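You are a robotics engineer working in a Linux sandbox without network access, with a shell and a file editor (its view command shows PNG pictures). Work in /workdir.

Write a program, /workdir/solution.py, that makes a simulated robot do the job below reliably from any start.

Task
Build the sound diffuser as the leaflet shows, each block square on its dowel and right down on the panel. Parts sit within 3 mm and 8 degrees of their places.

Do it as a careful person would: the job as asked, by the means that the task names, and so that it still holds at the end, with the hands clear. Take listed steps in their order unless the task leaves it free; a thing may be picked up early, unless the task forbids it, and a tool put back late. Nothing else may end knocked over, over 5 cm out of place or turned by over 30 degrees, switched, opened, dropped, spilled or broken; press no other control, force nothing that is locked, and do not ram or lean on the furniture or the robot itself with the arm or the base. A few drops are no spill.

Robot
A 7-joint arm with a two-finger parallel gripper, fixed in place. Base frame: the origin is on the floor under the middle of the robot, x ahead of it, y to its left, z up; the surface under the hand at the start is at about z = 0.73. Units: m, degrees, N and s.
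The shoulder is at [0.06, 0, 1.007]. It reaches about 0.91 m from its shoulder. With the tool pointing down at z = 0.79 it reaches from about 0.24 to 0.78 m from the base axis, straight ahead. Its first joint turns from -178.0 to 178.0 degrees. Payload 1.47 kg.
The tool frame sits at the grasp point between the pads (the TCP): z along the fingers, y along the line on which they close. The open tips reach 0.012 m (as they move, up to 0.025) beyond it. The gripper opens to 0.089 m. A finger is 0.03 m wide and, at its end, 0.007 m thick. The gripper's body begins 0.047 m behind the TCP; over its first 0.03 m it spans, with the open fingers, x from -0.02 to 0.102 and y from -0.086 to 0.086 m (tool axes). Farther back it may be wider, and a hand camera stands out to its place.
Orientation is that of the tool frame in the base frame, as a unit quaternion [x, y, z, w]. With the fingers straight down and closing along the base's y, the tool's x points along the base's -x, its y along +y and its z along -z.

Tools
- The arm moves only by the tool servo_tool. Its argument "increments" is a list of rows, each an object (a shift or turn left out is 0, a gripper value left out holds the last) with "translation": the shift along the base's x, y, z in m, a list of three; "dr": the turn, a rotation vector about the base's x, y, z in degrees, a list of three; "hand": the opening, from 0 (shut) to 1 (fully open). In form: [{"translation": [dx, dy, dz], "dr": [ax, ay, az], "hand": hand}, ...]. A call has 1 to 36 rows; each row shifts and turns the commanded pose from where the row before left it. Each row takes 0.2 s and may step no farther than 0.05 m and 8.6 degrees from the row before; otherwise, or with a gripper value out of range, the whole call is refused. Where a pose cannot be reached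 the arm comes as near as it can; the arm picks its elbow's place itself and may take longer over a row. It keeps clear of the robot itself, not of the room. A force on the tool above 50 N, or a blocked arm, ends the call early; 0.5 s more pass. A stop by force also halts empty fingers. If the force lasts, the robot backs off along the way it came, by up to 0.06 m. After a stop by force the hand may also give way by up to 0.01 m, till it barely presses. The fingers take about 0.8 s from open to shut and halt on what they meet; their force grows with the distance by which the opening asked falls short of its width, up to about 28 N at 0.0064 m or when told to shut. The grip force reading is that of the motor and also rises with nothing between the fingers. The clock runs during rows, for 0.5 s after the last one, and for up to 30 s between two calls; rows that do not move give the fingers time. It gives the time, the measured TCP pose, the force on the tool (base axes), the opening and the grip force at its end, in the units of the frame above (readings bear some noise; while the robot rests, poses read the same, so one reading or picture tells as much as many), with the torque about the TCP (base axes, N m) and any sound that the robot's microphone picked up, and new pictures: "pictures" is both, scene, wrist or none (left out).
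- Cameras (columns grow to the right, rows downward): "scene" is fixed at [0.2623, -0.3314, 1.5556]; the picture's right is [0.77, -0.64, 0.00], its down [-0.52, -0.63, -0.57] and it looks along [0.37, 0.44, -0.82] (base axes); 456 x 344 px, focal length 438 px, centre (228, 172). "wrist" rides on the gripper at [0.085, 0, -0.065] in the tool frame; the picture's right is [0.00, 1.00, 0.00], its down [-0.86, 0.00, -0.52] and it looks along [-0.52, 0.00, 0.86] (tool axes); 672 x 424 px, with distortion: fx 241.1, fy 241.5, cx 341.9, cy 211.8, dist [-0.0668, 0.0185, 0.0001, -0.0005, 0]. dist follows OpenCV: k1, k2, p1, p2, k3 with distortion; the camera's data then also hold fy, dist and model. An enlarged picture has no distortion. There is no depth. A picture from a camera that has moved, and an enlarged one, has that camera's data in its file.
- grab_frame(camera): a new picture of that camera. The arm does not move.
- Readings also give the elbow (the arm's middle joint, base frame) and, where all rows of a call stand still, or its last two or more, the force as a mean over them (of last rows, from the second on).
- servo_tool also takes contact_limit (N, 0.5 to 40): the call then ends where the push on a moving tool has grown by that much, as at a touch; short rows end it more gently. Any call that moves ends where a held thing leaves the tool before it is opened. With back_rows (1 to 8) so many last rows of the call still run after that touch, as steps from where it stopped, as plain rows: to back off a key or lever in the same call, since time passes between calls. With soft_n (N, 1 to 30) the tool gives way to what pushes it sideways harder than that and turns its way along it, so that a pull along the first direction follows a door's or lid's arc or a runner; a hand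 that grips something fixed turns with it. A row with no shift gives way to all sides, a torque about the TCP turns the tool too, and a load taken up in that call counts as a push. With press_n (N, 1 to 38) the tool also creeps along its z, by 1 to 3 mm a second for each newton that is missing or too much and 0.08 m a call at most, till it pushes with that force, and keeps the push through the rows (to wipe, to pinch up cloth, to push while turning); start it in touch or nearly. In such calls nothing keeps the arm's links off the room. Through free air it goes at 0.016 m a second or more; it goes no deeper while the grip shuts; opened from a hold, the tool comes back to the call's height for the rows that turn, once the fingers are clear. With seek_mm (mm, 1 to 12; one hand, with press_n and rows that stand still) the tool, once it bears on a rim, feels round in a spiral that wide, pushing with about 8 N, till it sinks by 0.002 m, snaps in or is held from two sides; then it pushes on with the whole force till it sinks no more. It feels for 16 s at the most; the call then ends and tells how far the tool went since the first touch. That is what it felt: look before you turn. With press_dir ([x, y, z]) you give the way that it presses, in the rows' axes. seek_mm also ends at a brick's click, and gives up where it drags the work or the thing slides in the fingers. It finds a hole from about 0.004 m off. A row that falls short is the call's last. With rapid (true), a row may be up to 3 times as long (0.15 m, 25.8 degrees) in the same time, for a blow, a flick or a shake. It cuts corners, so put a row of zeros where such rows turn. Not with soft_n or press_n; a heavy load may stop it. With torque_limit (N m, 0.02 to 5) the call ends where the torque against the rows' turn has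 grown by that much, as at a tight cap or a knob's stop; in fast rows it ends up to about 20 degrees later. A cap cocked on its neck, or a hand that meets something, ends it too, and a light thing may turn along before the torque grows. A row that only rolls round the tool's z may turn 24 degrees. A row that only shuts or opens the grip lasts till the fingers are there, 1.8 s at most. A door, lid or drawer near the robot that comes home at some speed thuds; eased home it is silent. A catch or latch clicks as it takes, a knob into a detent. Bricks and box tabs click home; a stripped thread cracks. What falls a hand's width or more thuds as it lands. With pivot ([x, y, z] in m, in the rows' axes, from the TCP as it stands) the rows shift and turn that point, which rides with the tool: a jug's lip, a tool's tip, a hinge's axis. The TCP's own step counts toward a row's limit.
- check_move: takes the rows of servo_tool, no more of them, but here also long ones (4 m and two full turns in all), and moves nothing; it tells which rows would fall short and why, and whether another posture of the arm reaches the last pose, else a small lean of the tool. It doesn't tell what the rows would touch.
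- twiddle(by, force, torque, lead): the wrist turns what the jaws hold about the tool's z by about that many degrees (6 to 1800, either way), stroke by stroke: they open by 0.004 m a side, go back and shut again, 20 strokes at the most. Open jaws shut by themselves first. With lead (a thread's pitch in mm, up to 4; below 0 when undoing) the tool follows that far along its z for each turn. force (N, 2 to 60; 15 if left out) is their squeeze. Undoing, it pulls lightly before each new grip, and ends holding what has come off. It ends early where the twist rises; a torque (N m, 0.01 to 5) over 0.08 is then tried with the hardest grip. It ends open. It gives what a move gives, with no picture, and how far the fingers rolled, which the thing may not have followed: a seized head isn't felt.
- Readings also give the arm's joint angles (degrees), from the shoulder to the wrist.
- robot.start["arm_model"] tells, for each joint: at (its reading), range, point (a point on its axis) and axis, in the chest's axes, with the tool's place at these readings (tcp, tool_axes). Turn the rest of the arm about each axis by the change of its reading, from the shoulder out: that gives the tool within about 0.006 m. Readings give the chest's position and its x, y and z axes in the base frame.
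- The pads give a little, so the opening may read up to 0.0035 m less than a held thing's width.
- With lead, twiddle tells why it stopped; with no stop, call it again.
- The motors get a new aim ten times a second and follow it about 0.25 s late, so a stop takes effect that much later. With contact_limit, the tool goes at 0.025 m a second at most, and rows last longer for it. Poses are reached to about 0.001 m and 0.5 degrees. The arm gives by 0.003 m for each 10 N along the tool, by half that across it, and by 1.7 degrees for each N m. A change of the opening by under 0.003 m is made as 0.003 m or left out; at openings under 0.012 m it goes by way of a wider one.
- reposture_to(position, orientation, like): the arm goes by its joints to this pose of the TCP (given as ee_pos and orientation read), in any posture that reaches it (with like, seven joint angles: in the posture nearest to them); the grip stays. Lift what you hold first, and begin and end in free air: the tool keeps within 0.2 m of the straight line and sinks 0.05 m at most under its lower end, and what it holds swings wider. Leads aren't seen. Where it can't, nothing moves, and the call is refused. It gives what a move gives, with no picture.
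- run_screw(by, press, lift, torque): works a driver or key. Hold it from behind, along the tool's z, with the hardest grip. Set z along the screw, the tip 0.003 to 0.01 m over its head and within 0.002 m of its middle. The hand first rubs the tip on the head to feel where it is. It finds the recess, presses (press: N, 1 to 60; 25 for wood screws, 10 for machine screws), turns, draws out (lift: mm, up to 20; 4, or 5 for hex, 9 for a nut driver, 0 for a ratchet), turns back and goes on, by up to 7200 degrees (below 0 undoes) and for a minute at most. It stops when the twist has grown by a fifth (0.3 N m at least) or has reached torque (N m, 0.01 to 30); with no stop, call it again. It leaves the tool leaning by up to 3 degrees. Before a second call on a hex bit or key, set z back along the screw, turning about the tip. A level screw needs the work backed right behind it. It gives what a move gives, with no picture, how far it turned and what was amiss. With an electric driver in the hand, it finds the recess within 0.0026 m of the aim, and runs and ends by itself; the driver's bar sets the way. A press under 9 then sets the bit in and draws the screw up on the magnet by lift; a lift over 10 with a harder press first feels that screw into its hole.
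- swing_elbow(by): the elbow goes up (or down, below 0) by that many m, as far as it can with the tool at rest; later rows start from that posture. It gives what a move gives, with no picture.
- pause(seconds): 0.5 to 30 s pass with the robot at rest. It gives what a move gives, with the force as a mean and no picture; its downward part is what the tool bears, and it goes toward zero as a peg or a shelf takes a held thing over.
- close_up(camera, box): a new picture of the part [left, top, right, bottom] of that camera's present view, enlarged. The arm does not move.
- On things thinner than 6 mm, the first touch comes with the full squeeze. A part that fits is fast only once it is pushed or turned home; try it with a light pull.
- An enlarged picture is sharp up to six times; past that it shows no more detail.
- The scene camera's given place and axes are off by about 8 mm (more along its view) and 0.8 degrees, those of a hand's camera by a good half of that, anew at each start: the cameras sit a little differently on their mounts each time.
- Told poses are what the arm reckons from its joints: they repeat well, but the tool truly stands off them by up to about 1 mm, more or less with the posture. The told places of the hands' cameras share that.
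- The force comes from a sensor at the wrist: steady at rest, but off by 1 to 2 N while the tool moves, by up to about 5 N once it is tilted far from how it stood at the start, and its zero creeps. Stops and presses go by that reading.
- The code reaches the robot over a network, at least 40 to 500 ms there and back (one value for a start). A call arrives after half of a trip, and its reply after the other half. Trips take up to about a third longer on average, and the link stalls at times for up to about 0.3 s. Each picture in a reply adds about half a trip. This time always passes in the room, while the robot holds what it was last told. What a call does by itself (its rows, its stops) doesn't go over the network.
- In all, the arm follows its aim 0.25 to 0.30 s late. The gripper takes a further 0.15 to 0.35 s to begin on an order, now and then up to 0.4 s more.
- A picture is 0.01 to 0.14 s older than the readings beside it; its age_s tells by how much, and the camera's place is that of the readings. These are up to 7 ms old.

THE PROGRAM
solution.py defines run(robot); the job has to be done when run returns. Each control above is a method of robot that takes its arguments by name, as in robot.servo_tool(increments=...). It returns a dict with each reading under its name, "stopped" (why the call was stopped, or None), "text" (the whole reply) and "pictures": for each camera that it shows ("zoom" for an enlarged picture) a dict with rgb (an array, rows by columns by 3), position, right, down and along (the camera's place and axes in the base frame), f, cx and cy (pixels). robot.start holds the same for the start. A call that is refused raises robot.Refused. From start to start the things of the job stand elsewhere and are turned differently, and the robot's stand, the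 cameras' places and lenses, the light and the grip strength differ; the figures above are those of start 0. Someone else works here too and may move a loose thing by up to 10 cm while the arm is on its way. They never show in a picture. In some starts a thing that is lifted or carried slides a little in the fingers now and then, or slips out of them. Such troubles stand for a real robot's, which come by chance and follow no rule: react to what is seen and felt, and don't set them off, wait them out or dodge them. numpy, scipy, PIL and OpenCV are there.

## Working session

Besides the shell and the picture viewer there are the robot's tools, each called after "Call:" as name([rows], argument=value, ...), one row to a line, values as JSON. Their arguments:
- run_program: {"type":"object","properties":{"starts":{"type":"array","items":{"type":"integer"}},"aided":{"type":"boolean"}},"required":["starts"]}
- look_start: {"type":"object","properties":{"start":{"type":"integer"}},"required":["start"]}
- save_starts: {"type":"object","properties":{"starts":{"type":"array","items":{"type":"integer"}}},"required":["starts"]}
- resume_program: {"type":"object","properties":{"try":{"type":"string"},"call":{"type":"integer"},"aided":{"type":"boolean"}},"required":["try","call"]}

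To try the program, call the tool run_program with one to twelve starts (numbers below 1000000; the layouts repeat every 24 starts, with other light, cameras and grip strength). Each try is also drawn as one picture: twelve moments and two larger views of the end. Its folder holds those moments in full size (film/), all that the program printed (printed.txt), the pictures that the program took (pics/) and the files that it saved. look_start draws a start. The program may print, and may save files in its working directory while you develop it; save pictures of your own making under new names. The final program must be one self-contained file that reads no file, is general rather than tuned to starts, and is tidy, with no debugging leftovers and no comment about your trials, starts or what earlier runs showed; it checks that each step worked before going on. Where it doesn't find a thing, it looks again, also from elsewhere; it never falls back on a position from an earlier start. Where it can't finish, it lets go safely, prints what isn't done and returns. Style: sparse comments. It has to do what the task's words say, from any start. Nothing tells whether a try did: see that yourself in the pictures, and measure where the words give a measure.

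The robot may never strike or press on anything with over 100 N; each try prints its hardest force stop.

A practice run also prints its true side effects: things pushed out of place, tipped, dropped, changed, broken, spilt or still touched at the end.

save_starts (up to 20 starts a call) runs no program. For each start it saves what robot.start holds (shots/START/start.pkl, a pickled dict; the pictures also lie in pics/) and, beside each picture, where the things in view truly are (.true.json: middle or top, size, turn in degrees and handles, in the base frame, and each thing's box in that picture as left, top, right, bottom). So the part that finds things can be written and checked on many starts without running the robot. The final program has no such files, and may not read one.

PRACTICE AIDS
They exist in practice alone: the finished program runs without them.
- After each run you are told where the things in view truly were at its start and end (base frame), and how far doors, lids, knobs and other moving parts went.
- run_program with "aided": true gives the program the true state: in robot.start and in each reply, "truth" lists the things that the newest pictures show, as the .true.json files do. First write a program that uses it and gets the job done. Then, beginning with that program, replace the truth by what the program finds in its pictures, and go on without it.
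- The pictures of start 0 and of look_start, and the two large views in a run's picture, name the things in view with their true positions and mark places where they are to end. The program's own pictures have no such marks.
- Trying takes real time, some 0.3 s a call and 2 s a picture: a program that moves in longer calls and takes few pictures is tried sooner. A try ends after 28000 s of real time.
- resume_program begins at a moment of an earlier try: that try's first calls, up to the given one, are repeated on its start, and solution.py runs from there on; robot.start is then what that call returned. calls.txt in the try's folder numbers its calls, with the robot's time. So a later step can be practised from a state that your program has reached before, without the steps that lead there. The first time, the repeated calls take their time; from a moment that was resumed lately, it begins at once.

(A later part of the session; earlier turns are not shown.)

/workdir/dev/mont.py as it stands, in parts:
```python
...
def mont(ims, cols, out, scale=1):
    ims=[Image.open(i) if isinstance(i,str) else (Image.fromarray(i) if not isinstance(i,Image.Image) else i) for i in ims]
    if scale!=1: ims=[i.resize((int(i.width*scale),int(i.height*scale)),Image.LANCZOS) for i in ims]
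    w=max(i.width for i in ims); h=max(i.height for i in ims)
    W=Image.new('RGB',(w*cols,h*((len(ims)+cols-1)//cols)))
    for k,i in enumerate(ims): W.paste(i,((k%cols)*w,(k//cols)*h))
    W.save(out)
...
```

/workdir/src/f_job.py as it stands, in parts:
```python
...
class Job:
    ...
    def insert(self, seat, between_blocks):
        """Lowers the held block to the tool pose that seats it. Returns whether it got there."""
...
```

Call:
run_program(starts=[4800,4802,4804,4806,4808,4810,4813,4815,4817,4819,4821,4823])

```text
start 4800: the program ran to its end; ended at 738 s after 426 calls; force stops 0; side effects: none; picture: runs/029_start4800/film.png
truly, at the start (base frame, m): diffuser back panel middle [0.672, 0.081, 0.757], turned -90.0 degrees; teal wood block middle [0.75, -0.16, 0.771], turned -102.0 degrees; brown wood block middle [0.751, -0.085, 0.781], turned -95.0 degrees; orange wood block middle [0.67, -0.234, 0.761], turned -88.0 degrees; brown wood block middle [0.671, -0.084, 0.781], turned -81.0 degrees; brown wood block middle [0.753, 0.245, 0.781], turned -99.0 degrees; cream wood block middle [0.59, -0.233, 0.751], turned -92.0 degrees; teal wood block middle [0.67, -0.159, 0.771], turned -85.0 degrees; orange wood block middle [0.591, -0.083, 0.761], turned -78.0 degrees; orange wood block middle [0.593, 0.247, 0.761], turned -96.0 degrees; teal wood block middle [0.754, 0.32, 0.771], turned -89.0 degrees; brown wood block middle [0.673, 0.246, 0.781], turned -82.0 degrees; cream wood block middle [0.59, -0.158, 0.751], turned -100.0 degrees; cream wood block middle [0.675, 0.396, 0.751], turned -93.0 degrees; orange wood block middle [0.594, 0.322, 0.761], turned -86.0 degrees; cream wood block middle [0.595, 0.397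, 0.751], turned -79.0 degrees
truly, at the end (base frame, m): diffuser back panel middle [0.673, 0.081, 0.757], turned -90.0 degrees; teal wood block middle [0.705, 0.061, 0.793], turned -91.0 degrees; brown wood block middle [0.744, 0.021, 0.803], turned -91.0 degrees; orange wood block middle [0.744, 0.061, 0.783], turned -91.0 degrees; brown wood block middle [0.665, 0.062, 0.803], turned -90.0 degrees; brown wood block middle [0.745, 0.1, 0.803], turned -91.0 degrees; cream wood block middle [0.626, 0.14, 0.773], turned -90.0 degrees; teal wood block middle [0.625, 0.022, 0.793], turned -91.0 degrees; orange wood block middle [0.626, 0.101, 0.783], turned -90.0 degrees; orange wood block middle [0.666, 0.14, 0.783], turned -91.0 degrees; teal wood block middle [0.745, 0.14, 0.793], turned -90.0 degrees; brown wood block middle [0.705, 0.14, 0.803], turned -90.0 degrees; cream wood block middle [0.625, 0.062, 0.773], turned -91.0 degrees; cream wood block middle [0.705, 0.101, 0.773], turned -91.0 degrees; orange wood block middle [0.704, 0.022, 0.783], turned -90.0 degrees; cream wood block middle [0.665, 0.022, 0.773], turned -90.0 degrees
Done: all blocks sit on their dowels.

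start 4802: the program ran to its end; ended at 1218 s after 654 calls; force stops 0; side effects: none; picture: runs/029_start4802/film.png
truly, at the start (base frame, m): diffuser back panel middle [0.684, 0.123, 0.757], turned -91.0 degrees; teal wood block middle [0.76, -0.119, 0.771], turned -103.0 degrees; brown wood block middle [0.761, -0.044, 0.781], turned -96.0 degrees; orange wood block middle [0.678, -0.192, 0.761], turned -89.0 degrees; brown wood block middle [0.681, -0.042, 0.781], turned -82.0 degrees; brown wood block middle [0.767, 0.286, 0.781], turned -100.0 degrees; cream wood block middle [0.598, -0.19, 0.751], turned -93.0 degrees; teal wood block middle [0.68, -0.117, 0.771], turned -86.0 degrees; orange wood block middle [0.601, -0.041, 0.761], turned -79.0 degrees; orange wood block middle [0.608, 0.289, 0.761], turned -97.0 degrees; teal wood block middle [0.769, 0.361, 0.771], turned -90.0 degrees; brown wood block middle [0.688, 0.288, 0.781], turned -83.0 degrees; cream wood block middle [0.6, -0.115, 0.751], turned -101.0 degrees; cream wood block middle [0.69, 0.438, 0.751], turned -94.0 degrees; orange wood block middle [0.609, 0.364, 0.761], turned -87.0 degrees; cream wood block middle [0.61, 0.439, 0.751], turned -80.0 degrees
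truly, at the end (base frame, m): diffuser back panel middle [0.685, 0.123, 0.757], turned -91.0 degrees; teal wood block middle [0.716, 0.103, 0.793], turned -91.0 degrees; brown wood block middle [0.755, 0.062, 0.803], turned -91.0 degrees; orange wood block middle [0.716, 0.063, 0.783], turned -91.0 degrees; brown wood block middle [0.677, 0.104, 0.803], turned 179.0 degrees; brown wood block middle [0.757, 0.141, 0.803], turned -92.0 degrees; cream wood block middle [0.639, 0.183, 0.773], turned -91.0 degrees; teal wood block middle [0.678, 0.143, 0.793], turned -91.0 degrees; orange wood block middle [0.638, 0.143, 0.783], turned -91.0 degrees; orange wood block middle [0.678, 0.182, 0.783], turned -91.0 degrees; teal wood block middle [0.757, 0.181, 0.793], turned -91.0 degrees; brown wood block middle [0.718, 0.182, 0.803], turned -91.0 degrees; cream wood block middle [0.637, 0.104, 0.773], turned -91.0 degrees; cream wood block middle [0.717, 0.142, 0.773], turned -91.0 degrees; orange wood block middle [0.756, 0.101, 0.783], turned -91.0 degrees; cream wood block middle [0.676, 0.064, 0.773], turned -91.0 degrees
Done: all blocks sit on their dowels.

start 4804: the program ran to its end; ended at 812 s after 402 calls; force stops 0; side effects: none; picture: runs/029_start4804/film.png
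truly, at the start (base frame, m): diffuser back panel middle [0.612, 0.182, 0.757], turned -90.0 degrees; teal wood block middle [0.692, -0.058, 0.771], turned -102.0 degrees; brown wood block middle [0.692, 0.017, 0.781], turned -95.0 degrees; orange wood block middle [0.612, -0.133, 0.761], turned -88.0 degrees; brown wood block middle [0.612, 0.017, 0.781], turned -81.0 degrees; brown wood block middle [0.693, 0.347, 0.781], turned -99.0 degrees; cream wood block middle [0.532, -0.133, 0.751], turned -92.0 degrees; teal wood block middle [0.612, -0.058, 0.771], turned -85.0 degrees; orange wood block middle [0.532, 0.017, 0.761], turned -78.0 degrees; orange wood block middle [0.533, 0.347, 0.761], turned -96.0 degrees; teal wood block middle [0.693, 0.422, 0.771], turned -89.0 degrees; brown wood block middle [0.613, 0.347, 0.781], turned -82.0 degrees; cream wood block middle [0.532, -0.058, 0.751], turned -100.0 degrees; cream wood block middle [0.613, 0.497, 0.751], turned -93.0 degrees; orange wood block middle [0.533, 0.422, 0.761], turned -86.0 degrees; cream wood block middle [0.533, 0.497, 0.751], turned -79.0 degrees
truly, at the end (base frame, m): diffuser back panel middle [0.613, 0.182, 0.757], turned -90.0 degrees; teal wood block middle [0.606, 0.202, 0.793], turned -90.0 degrees; brown wood block middle [0.645, 0.241, 0.803], turned -90.0 degrees; orange wood block middle [0.606, 0.241, 0.783], turned -90.0 degrees; brown wood block middle [0.605, 0.162, 0.803], turned -90.0 degrees; brown wood block middle [0.685, 0.201, 0.803], turned -90.0 degrees; cream wood block middle [0.566, 0.241, 0.773], turned -90.0 degrees; teal wood block middle [0.566, 0.123, 0.793], turned -90.0 degrees; orange wood block middle [0.566, 0.201, 0.783], turned -90.0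 degrees; orange wood block middle [0.645, 0.123, 0.783], turned -90.0 degrees; teal wood block middle [0.684, 0.241, 0.793], turned -90.0 degrees; brown wood block middle [0.684, 0.123, 0.803], turned -90.0 degrees; cream wood block middle [0.565, 0.162, 0.773], turned -90.0 degrees; cream wood block middle [0.645, 0.201, 0.773], turned -90.0 degrees; orange wood block middle [0.684, 0.162, 0.783], turned -90.0 degrees; cream wood block middle [0.605, 0.123, 0.773], turned -90.0 degrees
Done: all blocks sit on their dowels.

start 4806: the program ran to its end; ended at 921 s after 580 calls; force stops 0; side effects: none; picture: runs/029_start4806/film.png
truly, at the start (base frame, m): diffuser back panel middle [0.665, 0.077, 0.757], turned -88.0 degrees; teal wood block middle [0.753, -0.16, 0.771], turned -100.0 degrees; brown wood block middle [0.751, -0.085, 0.781], turned -93.0 degrees; orange wood block middle [0.676, -0.238, 0.761], turned -86.0 degrees; brown wood block middle [0.671, -0.088, 0.781], turned -79.0 degrees; brown wood block middle [0.739, 0.245, 0.781], turned -97.0 degrees; cream wood block middle [0.596, -0.241, 0.751], turned -90.0 degrees; teal wood block middle [0.674, -0.163, 0.771], turned -83.0 degrees; orange wood block middle [0.591, -0.091, 0.761], turned -76.0 degrees; orange wood block middle [0.579, 0.239, 0.761], turned -94.0 degrees; teal wood block middle [0.736, 0.32, 0.771], turned -87.0 degrees; brown wood block middle [0.659, 0.242, 0.781], turned -80.0 degrees; cream wood block middle [0.594, -0.166, 0.751], turned -98.0 degrees; cream wood block middle [0.654, 0.392, 0.751], turned -91.0 degrees; orange wood block middle [0.576, 0.314, 0.761], turned -84.0 degrees; cream wood block middle [0.574, 0.389, 0.751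], turned -77.0 degrees
truly, at the end (base frame, m): diffuser back panel middle [0.666, 0.077, 0.757], turned -88.0 degrees; teal wood block middle [0.698, 0.059, 0.793], turned -88.0 degrees; brown wood block middle [0.737, 0.099, 0.803], turned -88.0 degrees; orange wood block middle [0.738, 0.06, 0.783], turned -88.0 degrees; brown wood block middle [0.659, 0.057, 0.803], turned 2.0 degrees; brown wood block middle [0.696, 0.137, 0.803], turned -88.0 degrees; cream wood block middle [0.616, 0.134, 0.773], turned -88.0 degrees; teal wood block middle [0.62, 0.016, 0.793], turned -88.0 degrees; orange wood block middle [0.618, 0.095, 0.783], turned -88.0 degrees; orange wood block middle [0.655, 0.135, 0.783], turned -88.0 degrees; teal wood block middle [0.735, 0.138, 0.793], turned -88.0 degrees; brown wood block middle [0.739, 0.02, 0.803], turned -88.0 degrees; cream wood block middle [0.619, 0.055, 0.773], turned -87.0 degrees; cream wood block middle [0.697, 0.098, 0.773], turned -88.0 degrees; orange wood block middle [0.699, 0.019, 0.783], turned -88.0 degrees; cream wood block middle [0.66, 0.017, 0.773], turned -88.0 degrees
Done: all blocks sit on their dowels.

start 4808: the program ran to its end; ended at 831 s after 452 calls; force stops 0; side effects: none; picture: runs/029_start4808/film.png
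truly, at the start (base frame, m): diffuser back panel middle [0.639, 0.134, 0.757], turned -88.0 degrees; teal wood block middle [0.726, -0.104, 0.771], turned -100.0 degrees; brown wood block middle [0.724, -0.029, 0.781], turned -93.0 degrees; orange wood block middle [0.648, -0.181, 0.761], turned -86.0 degrees; brown wood block middle [0.644, -0.031, 0.781], turned -79.0 degrees; brown wood block middle [0.715, 0.301, 0.781], turned -97.0 degrees; cream wood block middle [0.568, -0.183, 0.751], turned -90.0 degrees; teal wood block middle [0.646, -0.106, 0.771], turned -83.0 degrees; orange wood block middle [0.564, -0.033, 0.761], turned -76.0 degrees; orange wood block middle [0.555, 0.297, 0.761], turned -94.0 degrees; teal wood block middle [0.713, 0.376, 0.771], turned -87.0 degrees; brown wood block middle [0.635, 0.299, 0.781], turned -80.0 degrees; cream wood block middle [0.566, -0.108, 0.751], turned -98.0 degrees; cream wood block middle [0.631, 0.449, 0.751], turned -91.0 degrees; orange wood block middle [0.553, 0.372, 0.761], turned -84.0 degrees; cream wood block middle [0.551, 0.447, 0.751], turned -77.0 degrees
truly, at the end (base frame, m): diffuser back panel middle [0.64, 0.134, 0.757], turned -88.0 degrees; teal wood block middle [0.632, 0.153, 0.793], turned -88.0 degrees; brown wood block middle [0.713, 0.077, 0.803], turned -88.0 degrees; orange wood block middle [0.712, 0.116, 0.783], turned -89.0 degrees; brown wood block middle [0.633, 0.114, 0.803], turned -89.0 degrees; brown wood block middle [0.711, 0.155, 0.803], turned -89.0 degrees; cream wood block middle [0.591, 0.192, 0.773], turned -89.0 degrees; teal wood block middle [0.595, 0.074, 0.793], turned -89.0 degrees; orange wood block middle [0.592, 0.152, 0.783], turned -89.0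 degrees; orange wood block middle [0.631, 0.193, 0.783], turned -89.0 degrees; teal wood block middle [0.71, 0.195, 0.793], turned -89.0 degrees; brown wood block middle [0.67, 0.194, 0.803], turned -88.0 degrees; cream wood block middle [0.593, 0.113, 0.773], turned -89.0 degrees; cream wood block middle [0.671, 0.154, 0.773], turned -89.0 degrees; orange wood block middle [0.674, 0.076, 0.783], turned -89.0 degrees; cream wood block middle [0.634, 0.074, 0.773], turned -89.0 degrees
Done: all blocks sit on their dowels.

start 4810: the program ran to its end; ended at 894 s after 473 calls; force stops 0; side effects: none; picture: runs/029_start4810/film.png
truly, at the start (base frame, m): diffuser back panel middle [0.666, 0.076, 0.757], turned -87.0 degrees; teal wood block middle [0.756, -0.16, 0.771], turned -99.0 degrees; brown wood block middle [0.753, -0.086, 0.781], turned -92.0 degrees; orange wood block middle [0.68, -0.239, 0.761], turned -85.0 degrees; brown wood block middle [0.673, -0.089, 0.781], turned -78.0 degrees; brown wood block middle [0.738, 0.244, 0.781], turned -96.0 degrees; cream wood block middle [0.6, -0.243, 0.751], turned -89.0 degrees; teal wood block middle [0.676, -0.164, 0.771], turned -82.0 degrees; orange wood block middle [0.593, -0.093, 0.761], turned -75.0 degrees; orange wood block middle [0.582, 0.229, 0.761], turned 107.0 degrees; teal wood block middle [0.735, 0.319, 0.771], turned -86.0 degrees; brown wood block middle [0.658, 0.241, 0.781], turned -79.0 degrees; cream wood block middle [0.596, -0.168, 0.751], turned -97.0 degrees; cream wood block middle [0.652, 0.39, 0.751], turned -90.0 degrees; orange wood block middle [0.575, 0.312, 0.761], turned -83.0 degrees; cream wood block middle [0.572, 0.387, 0.751], turned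 -76.0 degrees
truly, at the end (base frame, m): diffuser back panel middle [0.667, 0.076, 0.757], turned -87.0 degrees; teal wood block middle [0.736, 0.139, 0.793], turned -88.0 degrees; brown wood block middle [0.741, 0.02, 0.803], turned -87.0 degrees; orange wood block middle [0.739, 0.059, 0.783], turned -88.0 degrees; brown wood block middle [0.66, 0.056, 0.803], turned -88.0 degrees; brown wood block middle [0.737, 0.099, 0.803], turned -88.0 degrees; cream wood block middle [0.617, 0.133, 0.773], turned -88.0 degrees; teal wood block middle [0.658, 0.095, 0.793], turned -88.0 degrees; orange wood block middle [0.619, 0.093, 0.783], turned -88.0 degrees; orange wood block middle [0.656, 0.135, 0.783], turned 92.0 degrees; teal wood block middle [0.622, 0.015, 0.793], turned -87.0 degrees; brown wood block middle [0.696, 0.137, 0.803], turned -88.0 degrees; cream wood block middle [0.62, 0.054, 0.773], turned -88.0 degrees; cream wood block middle [0.697, 0.097, 0.773], turned -87.0 degrees; orange wood block middle [0.701, 0.018, 0.783], turned -87.0 degrees; cream wood block middle [0.662, 0.017, 0.773], turned -88.0 degrees
Done: all blocks sit on their dowels.

start 4813: the program ran to its end; ended at 756 s after 416 calls; force stops 0; side effects: none; picture: runs/029_start4813/film.png
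truly, at the start (base frame, m): diffuser back panel middle [0.61, -0.022, 0.757], turned -90.0 degrees; teal wood block middle [0.69, -0.262, 0.771], turned -102.0 degrees; brown wood block middle [0.69, -0.187, 0.781], turned -95.0 degrees; orange wood block middle [0.61, -0.337, 0.761], turned -88.0 degrees; brown wood block middle [0.61, -0.187, 0.781], turned -81.0 degrees; brown wood block middle [0.69, 0.143, 0.781], turned -99.0 degrees; cream wood block middle [0.53, -0.337, 0.751], turned -92.0 degrees; teal wood block middle [0.61, -0.262, 0.771], turned -85.0 degrees; orange wood block middle [0.53, -0.187, 0.761], turned -78.0 degrees; orange wood block middle [0.53, 0.122, 0.761], turned -151.0 degrees; teal wood block middle [0.69, 0.218, 0.771], turned -89.0 degrees; brown wood block middle [0.61, 0.143, 0.781], turned -82.0 degrees; cream wood block middle [0.53, -0.262, 0.751], turned -100.0 degrees; cream wood block middle [0.61, 0.293, 0.751], turned -93.0 degrees; orange wood block middle [0.53, 0.218, 0.761], turned -86.0 degrees; cream wood block middle [0.53, 0.293, 0.751], turned -79.0 degrees
truly, at the end (base frame, m): diffuser back panel middle [0.611, -0.022, 0.757], turned -90.0 degrees; teal wood block middle [0.682, 0.037, 0.793], turned -90.0 degrees; brown wood block middle [0.682, -0.002, 0.803], turned -90.0 degrees; orange wood block middle [0.682, -0.042, 0.783], turned -90.0 degrees; brown wood block middle [0.643, 0.038, 0.803], turned -90.0 degrees; brown wood block middle [0.682, -0.082, 0.803], turned -90.0 degrees; cream wood block middle [0.603, -0.081, 0.773], turned -90.0 degrees; teal wood block middle [0.603, -0.002, 0.793], turned -90.0 degrees; orange wood block middle [0.603, 0.038, 0.783], turned -90.0 degrees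; orange wood block middle [0.564, -0.002, 0.783], turned 180.0 degrees; teal wood block middle [0.643, -0.042, 0.793], turned -90.0 degrees; brown wood block middle [0.603, -0.041, 0.803], turned -90.0 degrees; cream wood block middle [0.563, -0.041, 0.773], turned -90.0 degrees; cream wood block middle [0.643, -0.003, 0.773], turned -90.0 degrees; orange wood block middle [0.643, -0.081, 0.783], turned -90.0 degrees; cream wood block middle [0.563, 0.038, 0.773], turned -90.0 degrees
Done: all blocks sit on their dowels.

start 4815: the program ran to its end; ended at 773 s after 402 calls; force stops 0; side effects: none; picture: runs/029_start4815/film.png
truly, at the start (base frame, m): diffuser back panel middle [0.669, 0.134, 0.757], turned -89.0 degrees; teal wood block middle [0.752, -0.106, 0.771], turned -101.0 degrees; brown wood block middle [0.751, -0.031, 0.781], turned -94.0 degrees; orange wood block middle [0.672, -0.181, 0.761], turned -87.0 degrees; brown wood block middle [0.671, -0.031, 0.781], turned -80.0 degrees; brown wood block middle [0.748, 0.299, 0.781], turned -98.0 degrees; cream wood block middle [0.592, -0.182, 0.751], turned -91.0 degrees; teal wood block middle [0.672, -0.106, 0.771], turned -84.0 degrees; orange wood block middle [0.591, -0.032, 0.761], turned -77.0 degrees; orange wood block middle [0.588, 0.298, 0.761], turned -95.0 degrees; teal wood block middle [0.747, 0.374, 0.771], turned -88.0 degrees; brown wood block middle [0.668, 0.299, 0.781], turned -81.0 degrees; cream wood block middle [0.592, -0.107, 0.751], turned -99.0 degrees; cream wood block middle [0.666, 0.449, 0.751], turned -92.0 degrees; orange wood block middle [0.587, 0.373, 0.761], turned -85.0 degrees; cream wood block middle [0.539, 0.442, 0.751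], turned 65.0 degrees
truly, at the end (base frame, m): diffuser back panel middle [0.67, 0.134, 0.757], turned -89.0 degrees; teal wood block middle [0.662, 0.153, 0.793], turned -89.0 degrees; brown wood block middle [0.742, 0.075, 0.803], turned -90.0 degrees; orange wood block middle [0.741, 0.114, 0.783], turned -89.0 degrees; brown wood block middle [0.662, 0.114, 0.803], turned -89.0 degrees; brown wood block middle [0.741, 0.154, 0.803], turned -90.0 degrees; cream wood block middle [0.622, 0.192, 0.773], turned -90.0 degrees; teal wood block middle [0.623, 0.074, 0.793], turned -90.0 degrees; orange wood block middle [0.623, 0.153, 0.783], turned -90.0 degrees; orange wood block middle [0.662, 0.193, 0.783], turned -89.0 degrees; teal wood block middle [0.741, 0.193, 0.793], turned -89.0 degrees; brown wood block middle [0.701, 0.193, 0.803], turned -89.0 degrees; cream wood block middle [0.622, 0.113, 0.773], turned -90.0 degrees; cream wood block middle [0.701, 0.154, 0.773], turned -90.0 degrees; orange wood block middle [0.702, 0.074, 0.783], turned -90.0 degrees; cream wood block middle [0.662, 0.075, 0.773], turned 91.0 degrees
Done: all blocks sit on their dowels.

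start 4817: the program ran to its end; ended at 879 s after 502 calls; force stops 0; side effects: none; picture: runs/029_start4817/film.png
truly, at the start (base frame, m): diffuser back panel middle [0.666, 0.07, 0.757], turned -89.0 degrees; teal wood block middle [0.75, -0.168, 0.771], turned -101.0 degrees; brown wood block middle [0.748, -0.093, 0.781], turned -94.0 degrees; orange wood block middle [0.671, -0.245, 0.761], turned -87.0 degrees; brown wood block middle [0.668, -0.095, 0.781], turned -80.0 degrees; brown wood block middle [0.743, 0.237, 0.781], turned -98.0 degrees; cream wood block middle [0.591, -0.246, 0.751], turned -91.0 degrees; teal wood block middle [0.67, -0.17, 0.771], turned -84.0 degrees; orange wood block middle [0.588, -0.096, 0.761], turned -77.0 degrees; orange wood block middle [0.583, 0.234, 0.761], turned -95.0 degrees; teal wood block middle [0.742, 0.311, 0.771], turned -88.0 degrees; brown wood block middle [0.663, 0.235, 0.781], turned -81.0 degrees; cream wood block middle [0.59, -0.171, 0.751], turned -99.0 degrees; cream wood block middle [0.66, 0.385, 0.751], turned -92.0 degrees; orange wood block middle [0.582, 0.309, 0.761], turned -85.0 degrees; cream wood block middle [0.534, 0.366, 0.751], turned -82.0 degrees
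truly, at the end (base frame, m): diffuser back panel middle [0.666, 0.07, 0.757], turned -89.0 degrees; teal wood block middle [0.699, 0.051, 0.793], turned -89.0 degrees; brown wood block middle [0.739, 0.012, 0.803], turned -89.0 degrees; orange wood block middle [0.738, 0.052, 0.783], turned -89.0 degrees; brown wood block middle [0.697, 0.13, 0.803], turned -89.0 degrees; brown wood block middle [0.737, 0.091, 0.803], turned -89.0 degrees; cream wood block middle [0.618, 0.129, 0.773], turned -89.0 degrees; teal wood block middle [0.62, 0.011, 0.793], turned -89.0 degrees; orange wood block middle [0.619, 0.09, 0.783], turned -89.0 degrees; orange wood block middle [0.657, 0.129, 0.783], turned -89.0 degrees; teal wood block middle [0.737, 0.131, 0.793], turned -89.0 degrees; brown wood block middle [0.659, 0.05, 0.803], turned -89.0 degrees; cream wood block middle [0.619, 0.05, 0.773], turned -89.0 degrees; cream wood block middle [0.698, 0.09, 0.773], turned -89.0 degrees; orange wood block middle [0.699, 0.012, 0.783], turned -89.0 degrees; cream wood block middle [0.66, 0.011, 0.773], turned -89.0 degrees
Done: all blocks sit on their dowels.

start 4819: the program ran to its end; ended at 849 s after 466 calls; force stops 0; side effects: none; picture: runs/029_start4819/film.png
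truly, at the start (base frame, m): diffuser back panel middle [0.62, 0.177, 0.757], turned -90.0 degrees; teal wood block middle [0.7, -0.063, 0.771], turned -102.0 degrees; brown wood block middle [0.7, 0.012, 0.781], turned -95.0 degrees; orange wood block middle [0.62, -0.138, 0.761], turned -88.0 degrees; brown wood block middle [0.62, 0.012, 0.781], turned -81.0 degrees; brown wood block middle [0.7, 0.342, 0.781], turned -99.0 degrees; cream wood block middle [0.53, -0.132, 0.751], turned 95.0 degrees; teal wood block middle [0.62, -0.063, 0.771], turned -85.0 degrees; orange wood block middle [0.54, 0.012, 0.761], turned -78.0 degrees; orange wood block middle [0.54, 0.342, 0.761], turned -96.0 degrees; teal wood block middle [0.7, 0.417, 0.771], turned -89.0 degrees; brown wood block middle [0.62, 0.342, 0.781], turned -82.0 degrees; cream wood block middle [0.54, -0.063, 0.751], turned -100.0 degrees; cream wood block middle [0.62, 0.492, 0.751], turned -93.0 degrees; orange wood block middle [0.54, 0.417, 0.761], turned -86.0 degrees; cream wood block middle [0.54, 0.492, 0.751], turned -79.0 degrees
truly, at the end (base frame, m): diffuser back panel middle [0.621, 0.177, 0.757], turned -90.0 degrees; teal wood block middle [0.613, 0.197, 0.793], turned -90.0 degrees; brown wood block middle [0.653, 0.237, 0.803], turned -90.0 degrees; orange wood block middle [0.613, 0.236, 0.783], turned -90.0 degrees; brown wood block middle [0.613, 0.158, 0.803], turned -90.0 degrees; brown wood block middle [0.692, 0.197, 0.803], turned -90.0 degrees; cream wood block middle [0.573, 0.236, 0.773], turned 90.0 degrees; teal wood block middle [0.574, 0.118, 0.793], turned -90.0 degrees; orange wood block middle [0.574, 0.197, 0.783], turned -90.0 degrees; orange wood block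 middle [0.652, 0.118, 0.783], turned -90.0 degrees; teal wood block middle [0.692, 0.237, 0.793], turned -90.0 degrees; brown wood block middle [0.692, 0.118, 0.803], turned -90.0 degrees; cream wood block middle [0.574, 0.157, 0.773], turned -90.0 degrees; cream wood block middle [0.652, 0.197, 0.773], turned -90.0 degrees; orange wood block middle [0.692, 0.157, 0.783], turned -90.0 degrees; cream wood block middle [0.613, 0.118, 0.773], turned -90.0 degrees
Done: all blocks sit on their dowels.

start 4821: the program ran to its end; ended at 688 s after 403 calls; force stops 0; side effects: none; picture: runs/029_start4821/film.png
truly, at the start (base frame, m): diffuser back panel middle [0.67, 0.123, 0.757], turned -90.0 degrees; teal wood block middle [0.75, -0.117, 0.771], turned -102.0 degrees; brown wood block middle [0.75, -0.042, 0.781], turned -95.0 degrees; orange wood block middle [0.67, -0.192, 0.761], turned -88.0 degrees; brown wood block middle [0.67, -0.042, 0.781], turned -81.0 degrees; brown wood block middle [0.751, 0.288, 0.781], turned -99.0 degrees; cream wood block middle [0.59, -0.192, 0.751], turned -92.0 degrees; teal wood block middle [0.67, -0.117, 0.771], turned -85.0 degrees; orange wood block middle [0.59, -0.042, 0.761], turned -78.0 degrees; orange wood block middle [0.593, 0.275, 0.761], turned -141.0 degrees; teal wood block middle [0.751, 0.363, 0.771], turned -89.0 degrees; brown wood block middle [0.671, 0.288, 0.781], turned -82.0 degrees; cream wood block middle [0.59, -0.117, 0.751], turned -100.0 degrees; cream wood block middle [0.671, 0.438, 0.751], turned -93.0 degrees; orange wood block middle [0.591, 0.363, 0.761], turned -86.0 degrees; cream wood block middle [0.58, 0.433, 0.751], turned 68.0 degrees
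truly, at the end (base frame, m): diffuser back panel middle [0.671, 0.123, 0.757], turned -90.0 degrees; teal wood block middle [0.663, 0.143, 0.793], turned -90.0 degrees; brown wood block middle [0.742, 0.064, 0.803], turned -90.0 degrees; orange wood block middle [0.742, 0.103, 0.783], turned -90.0 degrees; brown wood block middle [0.663, 0.103, 0.803], turned -90.0 degrees; brown wood block middle [0.742, 0.142, 0.803], turned -90.0 degrees; cream wood block middle [0.624, 0.182, 0.773], turned -90.0 degrees; teal wood block middle [0.624, 0.064, 0.793], turned -90.0 degrees; orange wood block middle [0.624, 0.143, 0.783], turned -90.0 degrees; orange wood block middle [0.663, 0.182, 0.783], turned -180.0 degrees; teal wood block middle [0.743, 0.182, 0.793], turned -90.0 degrees; brown wood block middle [0.703, 0.182, 0.803], turned -90.0 degrees; cream wood block middle [0.623, 0.103, 0.773], turned -90.0 degrees; cream wood block middle [0.702, 0.143, 0.773], turned -90.0 degrees; orange wood block middle [0.702, 0.063, 0.783], turned -90.0 degrees; cream wood block middle [0.663, 0.064, 0.773], turned 90.0 degrees
Done: all blocks sit on their dowels.

start 4823: the program ran to its end; ended at 708 s after 403 calls; force stops 0; side effects: none; picture: runs/029_start4823/film.png
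truly, at the start (base frame, m): diffuser back panel middle [0.621, 0.118, 0.757], turned -88.0 degrees; teal wood block middle [0.709, -0.119, 0.771], turned -100.0 degrees; brown wood block middle [0.706, -0.044, 0.781], turned -93.0 degrees; orange wood block middle [0.632, -0.196, 0.761], turned -86.0 degrees; brown wood block middle [0.626, -0.047, 0.781], turned -79.0 degrees; brown wood block middle [0.695, 0.286, 0.781], turned -97.0 degrees; cream wood block middle [0.541, -0.181, 0.751], turned -92.0 degrees; teal wood block middle [0.629, -0.122, 0.771], turned -83.0 degrees; orange wood block middle [0.546, -0.049, 0.761], turned -76.0 degrees; orange wood block middle [0.535, 0.28, 0.761], turned -94.0 degrees; teal wood block middle [0.692, 0.361, 0.771], turned -87.0 degrees; brown wood block middle [0.615, 0.283, 0.781], turned -80.0 degrees; cream wood block middle [0.549, -0.124, 0.751], turned -98.0 degrees; cream wood block middle [0.61, 0.433, 0.751], turned -91.0 degrees; orange wood block middle [0.533, 0.355, 0.761], turned -84.0 degrees; cream wood block middle [0.53, 0.43, 0.751], turned -77.0 degrees
truly, at the end (base frame, m): diffuser back panel middle [0.621, 0.118, 0.757], turned -88.0 degrees; teal wood block middle [0.654, 0.099, 0.793], turned -88.0 degrees; brown wood block middle [0.695, 0.061, 0.803], turned -88.0 degrees; orange wood block middle [0.693, 0.101, 0.783], turned -88.0 degrees; brown wood block middle [0.615, 0.098, 0.803], turned -88.0 degrees; brown wood block middle [0.692, 0.14, 0.803], turned -88.0 degrees; cream wood block middle [0.572, 0.176, 0.773], turned -178.0 degrees; teal wood block middle [0.577, 0.057, 0.793], turned -88.0 degrees; orange wood block middle [0.574, 0.136, 0.783], turned -88.0 degrees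; orange wood block middle [0.612, 0.177, 0.783], turned -88.0 degrees; teal wood block middle [0.691, 0.18, 0.793], turned -88.0 degrees; brown wood block middle [0.651, 0.179, 0.803], turned -88.0 degrees; cream wood block middle [0.574, 0.097, 0.773], turned -88.0 degrees; cream wood block middle [0.653, 0.139, 0.773], turned -88.0 degrees; orange wood block middle [0.655, 0.06, 0.783], turned -88.0 degrees; cream wood block middle [0.616, 0.059, 0.773], turned -88.0 degrees
Done: all blocks sit on their dowels.
```

```bash
cd /workdir && cat > /tmp/chk.py <<'E'
import numpy as np
D={4800:"673 81 -90|t705 61 793 -91|b744 21 803 -91|o744 61 783 -91|b665 62 803 -90|b745 100 803 -91|c626 140 773 -90|t625 22 793 -91|o626 101 783 -90|o666 140 783 -91|t745 140 793 -90|b705 140 803 -90|c625 62 773 -91|c705 101 773 -91|o704 22 783 -90|c665 22 773 -90",
4802:"685 123 -91|t716 103 793 -91|b755 62 803 -91|o716 63 783 -91|b677 104 803 179|b757 141 803 -92|c639 183 773 -91|t678 143 793 -91|o638 143 783 -91|o678 182 783 -91|t757 181 793 -91|b718 182 803 -91|c637 104 773 -91|c717 142 773 -91|o756 101 783 -91|c676 64 773 -91",
4804:"613 182 -90|t606 202 793 -90|b645 241 803 -90|o606 241 783 -90|b605 162 803 -90|b685 201 803 -90|c566 241 773 -90|t566 123 793 -90|o566 201 783 -90|o645 123 783 -90|t684 241 793 -90|b684 123 803 -90|c565 162 773 -90|c645 201 773 -90|o684 162 783 -90|c605 123 773 -90",
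4806:"666 77 -88|t698 59 793 -88|b737 99 803 -88|o738 60 783 -88|b659 57 803 2|b696 137 803 -88|c616 134 773 -88|t620 16 793 -88|o618 95 783 -88|o655 135 783 -88|t735 138 793 -88|b739 20 803 -88|c619 55 773 -87|c697 98 773 -88|o699 19 783 -88|c660 17 773 -88",
4808:"640 134 -88|t632 153 793 -88|b713 77 803 -88|o712 116 783 -89|b633 114 803 -89|b711 155 803 -89|c591 192 773 -89|t595 74 793 -89|o592 152 783 -89|o631 193 783 -89|t710 195 793 -89|b670 194 803 -88|c593 113 773 -89|c671 154 773 -89|o674 76 783 -89|c634 74 773 -89",
4810:"667 76 -87|t736 139 793 -88|b741 20 803 -87|o739 59 783 -88|b660 56 803 -88|b737 99 803 -88|c617 133 773 -88|t658 95 793 -88|o619 93 783 -88|o656 135 783 92|t622 15 793 -87|b696 137 803 -88|c620 54 773 -88|c697 97 773 -87|o701 18 783 -87|c662 17 773 -88",
4813:"611 -22 -90|t682 37 793 -90|b682 -2 803 -90|o682 -42 783 -90|b643 38 803 -90|b682 -82 803 -90|c603 -81 773 -90|t603 -2 793 -90|o603 38 783 -90|o564 -2 783 180|t643 -42 793 -90|b603 -41 803 -90|c563 -41 773 -90|c643 -3 773 -90|o643 -81 783 -90|c563 38 773 -90",
4815:"670 134 -89|t662 153 793 -89|b742 75 803 -90|o741 114 783 -89|b662 114 803 -89|b741 154 803 -90|c622 192 773 -90|t623 74 793 -90|o623 153 783 -90|o662 193 783 -89|t741 193 793 -89|b701 193 803 -89|c622 113 773 -90|c701 154 773 -90|o702 74 783 -90|c662 75 773 91",
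4817:"666 70 -89|t699 51 793 -89|b739 12 803 -89|o738 52 783 -89|b697 130 803 -89|b737 91 803 -89|c618 129 773 -89|t620 11 793 -89|o619 90 783 -89|o657 129 783 -89|t737 131 793 -89|b659 50 803 -89|c619 50 773 -89|c698 90 773 -89|o699 12 783 -89|c660 11 773 -89",
4819:"621 177 -90|t613 197 793 -90|b653 237 803 -90|o613 236 783 -90|b613 158 803 -90|b692 197 803 -90|c573 236 773 90|t574 118 793 -90|o574 197 783 -90|o652 118 783 -90|t692 237 793 -90|b692 118 803 -90|c574 157 773 -90|c652 197 773 -90|o692 157 783 -90|c613 118 773 -90",
4821:"671 123 -90|t663 143 793 -90|b742 64 803 -90|o742 103 783 -90|b663 103 803 -90|b742 142 803 -90|c624 182 773 -90|t624 64 793 -90|o624 143 783 -90|o663 182 783 -180|t743 182 793 -90|b703 182 803 -90|c623 103 773 -90|c702 143 773 -90|o702 63 783 -90|c663 64 773 90",
4823:"621 118 -88|t654 99 793 -88|b695 61 803 -88|o693 101 783 -88|b615 98 803 -88|b692 140 803 -88|c572 176 773 -178|t577 57 793 -88|o574 136 783 -88|o612 177 783 -88|t691 180 793 -88|b651 179 803 -88|c574 97 773 -88|c653 139 773 -88|o655 60 783 -88|c616 59 773 -88"}
plan=['tbob','bcto','otbc','coct']; Z=dict(c=773,o=783,t=793,b=803)
for s,d in D.items():
    p,*B=d.split('|'); px,py,pa=map(float,p.split()); a=np.radians(pa+90); R=np.array([[np.cos(a),-np.sin(a)],[np.sin(a),np.cos(a)]])
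    left={(i,j) for i in range(4) for j in range(4)}; e=[]; ang=[]; ok=True
    for b in B:
        x,y,z,t=map(float,b[1:].split()); q=R.T@[x-px,y-py]; i,j=round(1.5-(q[0]-12)/39.5),round(1.5-q[1]/39.5); left.remove((i,j))
        ok&=plan[i][j]==b[0] and z==Z[b[0]]; e.append(np.hypot(q[0]-12-(1.5-i)*39.5,q[1]-(1.5-j)*39.5)); ang.append(abs((t-pa+45)%90-45))
    print(s,'colours+heights',ok,'max mm %.1f max deg %.0f'%(max(e),max(ang)),'unlisted',left)
E
python3 /tmp/chk.py; python3 - <<'E'
import glob,cv2,sys,numpy as np
sys.path.insert(0,'/workdir/dev'); from mont import mont
ims=[]
for d in sorted(glob.glob('/workdir/runs/029*')):
    im=cv2.imread(sorted(glob.glob(d+'/pics/*.png'))[-4])[...,::-1]
    im=(255*(cv2.resize(im,None,fx=.6,fy=.6,interpolation=cv2.INTER_AREA)[:,50:350]/255)**.7).astype(np.uint8).copy(); cv2.putText(im,d[-4:],(4,16),0,.55,(255,255,0),2); ims.append(im)
mont(ims,4,'/workdir/pics/a.png')
E
ls runs/029_start4802/pics | head -3; cat runs/029_start4802/pics/$(ls runs/029_start4802/pics | grep json | sed -n 30p) | cut -c1-600; awk '{print $4}' runs/029*/calls.txt | sort | uniq -c; awk 'NF>4' runs/029*/calls.txt | head -3
```

```text
4800 colours+heights True max mm 1.1 max deg 1 unlisted {(2, 1)}
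4802 colours+heights True max mm 1.0 max deg 1 unlisted {(3, 3)}
4804 colours+heights True max mm 1.1 max deg 0 unlisted {(1, 2)}
4806 colours+heights True max mm 1.5 max deg 1 unlisted {(2, 1)}
4808 colours+heights True max mm 1.3 max deg 1 unlisted {(1, 2)}
4810 colours+heights True max mm 1.1 max deg 1 unlisted {(1, 2)}
4813 colours+heights True max mm 1.1 max deg 0 unlisted {(3, 3)}
4815 colours+heights True max mm 1.7 max deg 1 unlisted {(1, 2)}
4817 colours+heights True max mm 1.2 max deg 0 unlisted {(2, 1)}
4819 colours+heights True max mm 0.8 max deg 0 unlisted {(1, 2)}
4821 colours+heights True max mm 1.1 max deg 0 unlisted {(1, 2)}
4823 colours+heights True max mm 1.2 max deg 0 unlisted {(2, 1)}
000_scene.json
000_scene.png
000_wrist.json
{"position": [0.7527, 0.0628, 0.9059], "right": [-0.0182, -0.9998, 0.0018], "down": [-0.8865, 0.0169, 0.4624], "along": [-0.4624, 0.0069, -0.8866], "f": 669.6, "cx": 341.1, "cy": 160.4, "age_s": 0.086}
   1833 close_up
    251 pause
     16 reposture_to
   3479 servo_tool
```

View /workdir/pics/a.png

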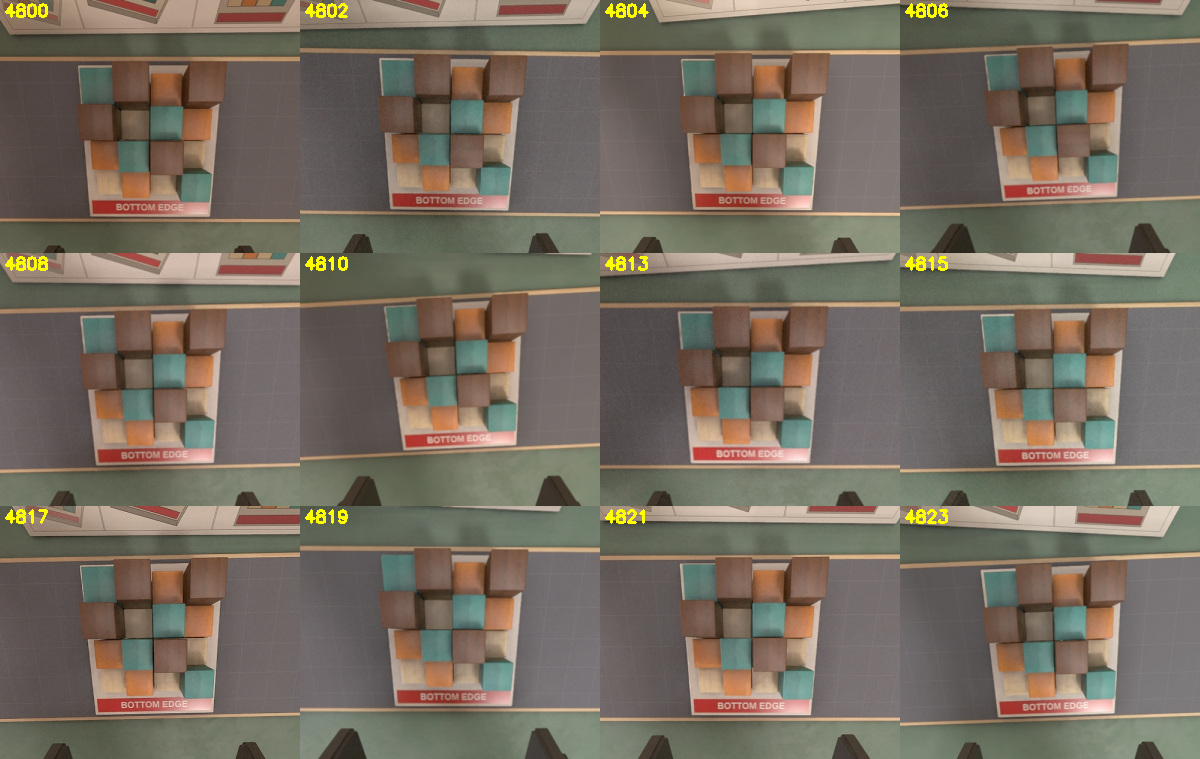

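```bash
cd /workdir; md5sum solution.py /tmp/final_v1.py; ls runs | grep 029; ls runs/029_start4802 | head; head -30 runs/029_start4802/calls.txt; wc -l solution.py
```

```text
330160e11e06e5d5db4c631def403b46  solution.py
330160e11e06e5d5db4c631def403b46  /tmp/final_v1.py
029_start4800
029_start4802
029_start4804
029_start4806
029_start4808
029_start4810
029_start4813
029_start4815
029_start4817
029_start4819
029_start4821
029_start4823
calls.txt
film
film.png
pics
printed.txt
solution.py
1 3.6 s reposture_to
2 4.9 s servo_tool
3 5.1 s close_up
4 9.2 s servo_tool
5 9.4 s close_up
6 12.4 s servo_tool
7 12.5 s close_up
8 15.6 s servo_tool
9 15.8 s close_up
10 18.2 s servo_tool
11 18.4 s close_up
12 21.6 s servo_tool
13 21.8 s close_up
14 24.9 s servo_tool
15 25.1 s close_up
16 27.6 s servo_tool
17 27.8 s close_up
18 29.7 s servo_tool
19 29.9 s close_up
20 31.9 s servo_tool
21 36.4 s servo_tool
22 40.9 s servo_tool
23 43.4 s servo_tool
24 45.9 s servo_tool
25 46.1 s close_up
26 48.1 s servo_tool
27 48.3 s close_up
28 50.8 s servo_tool
29 51.0 s close_up
30 53.5 s servo_tool
1421 solution.py
```

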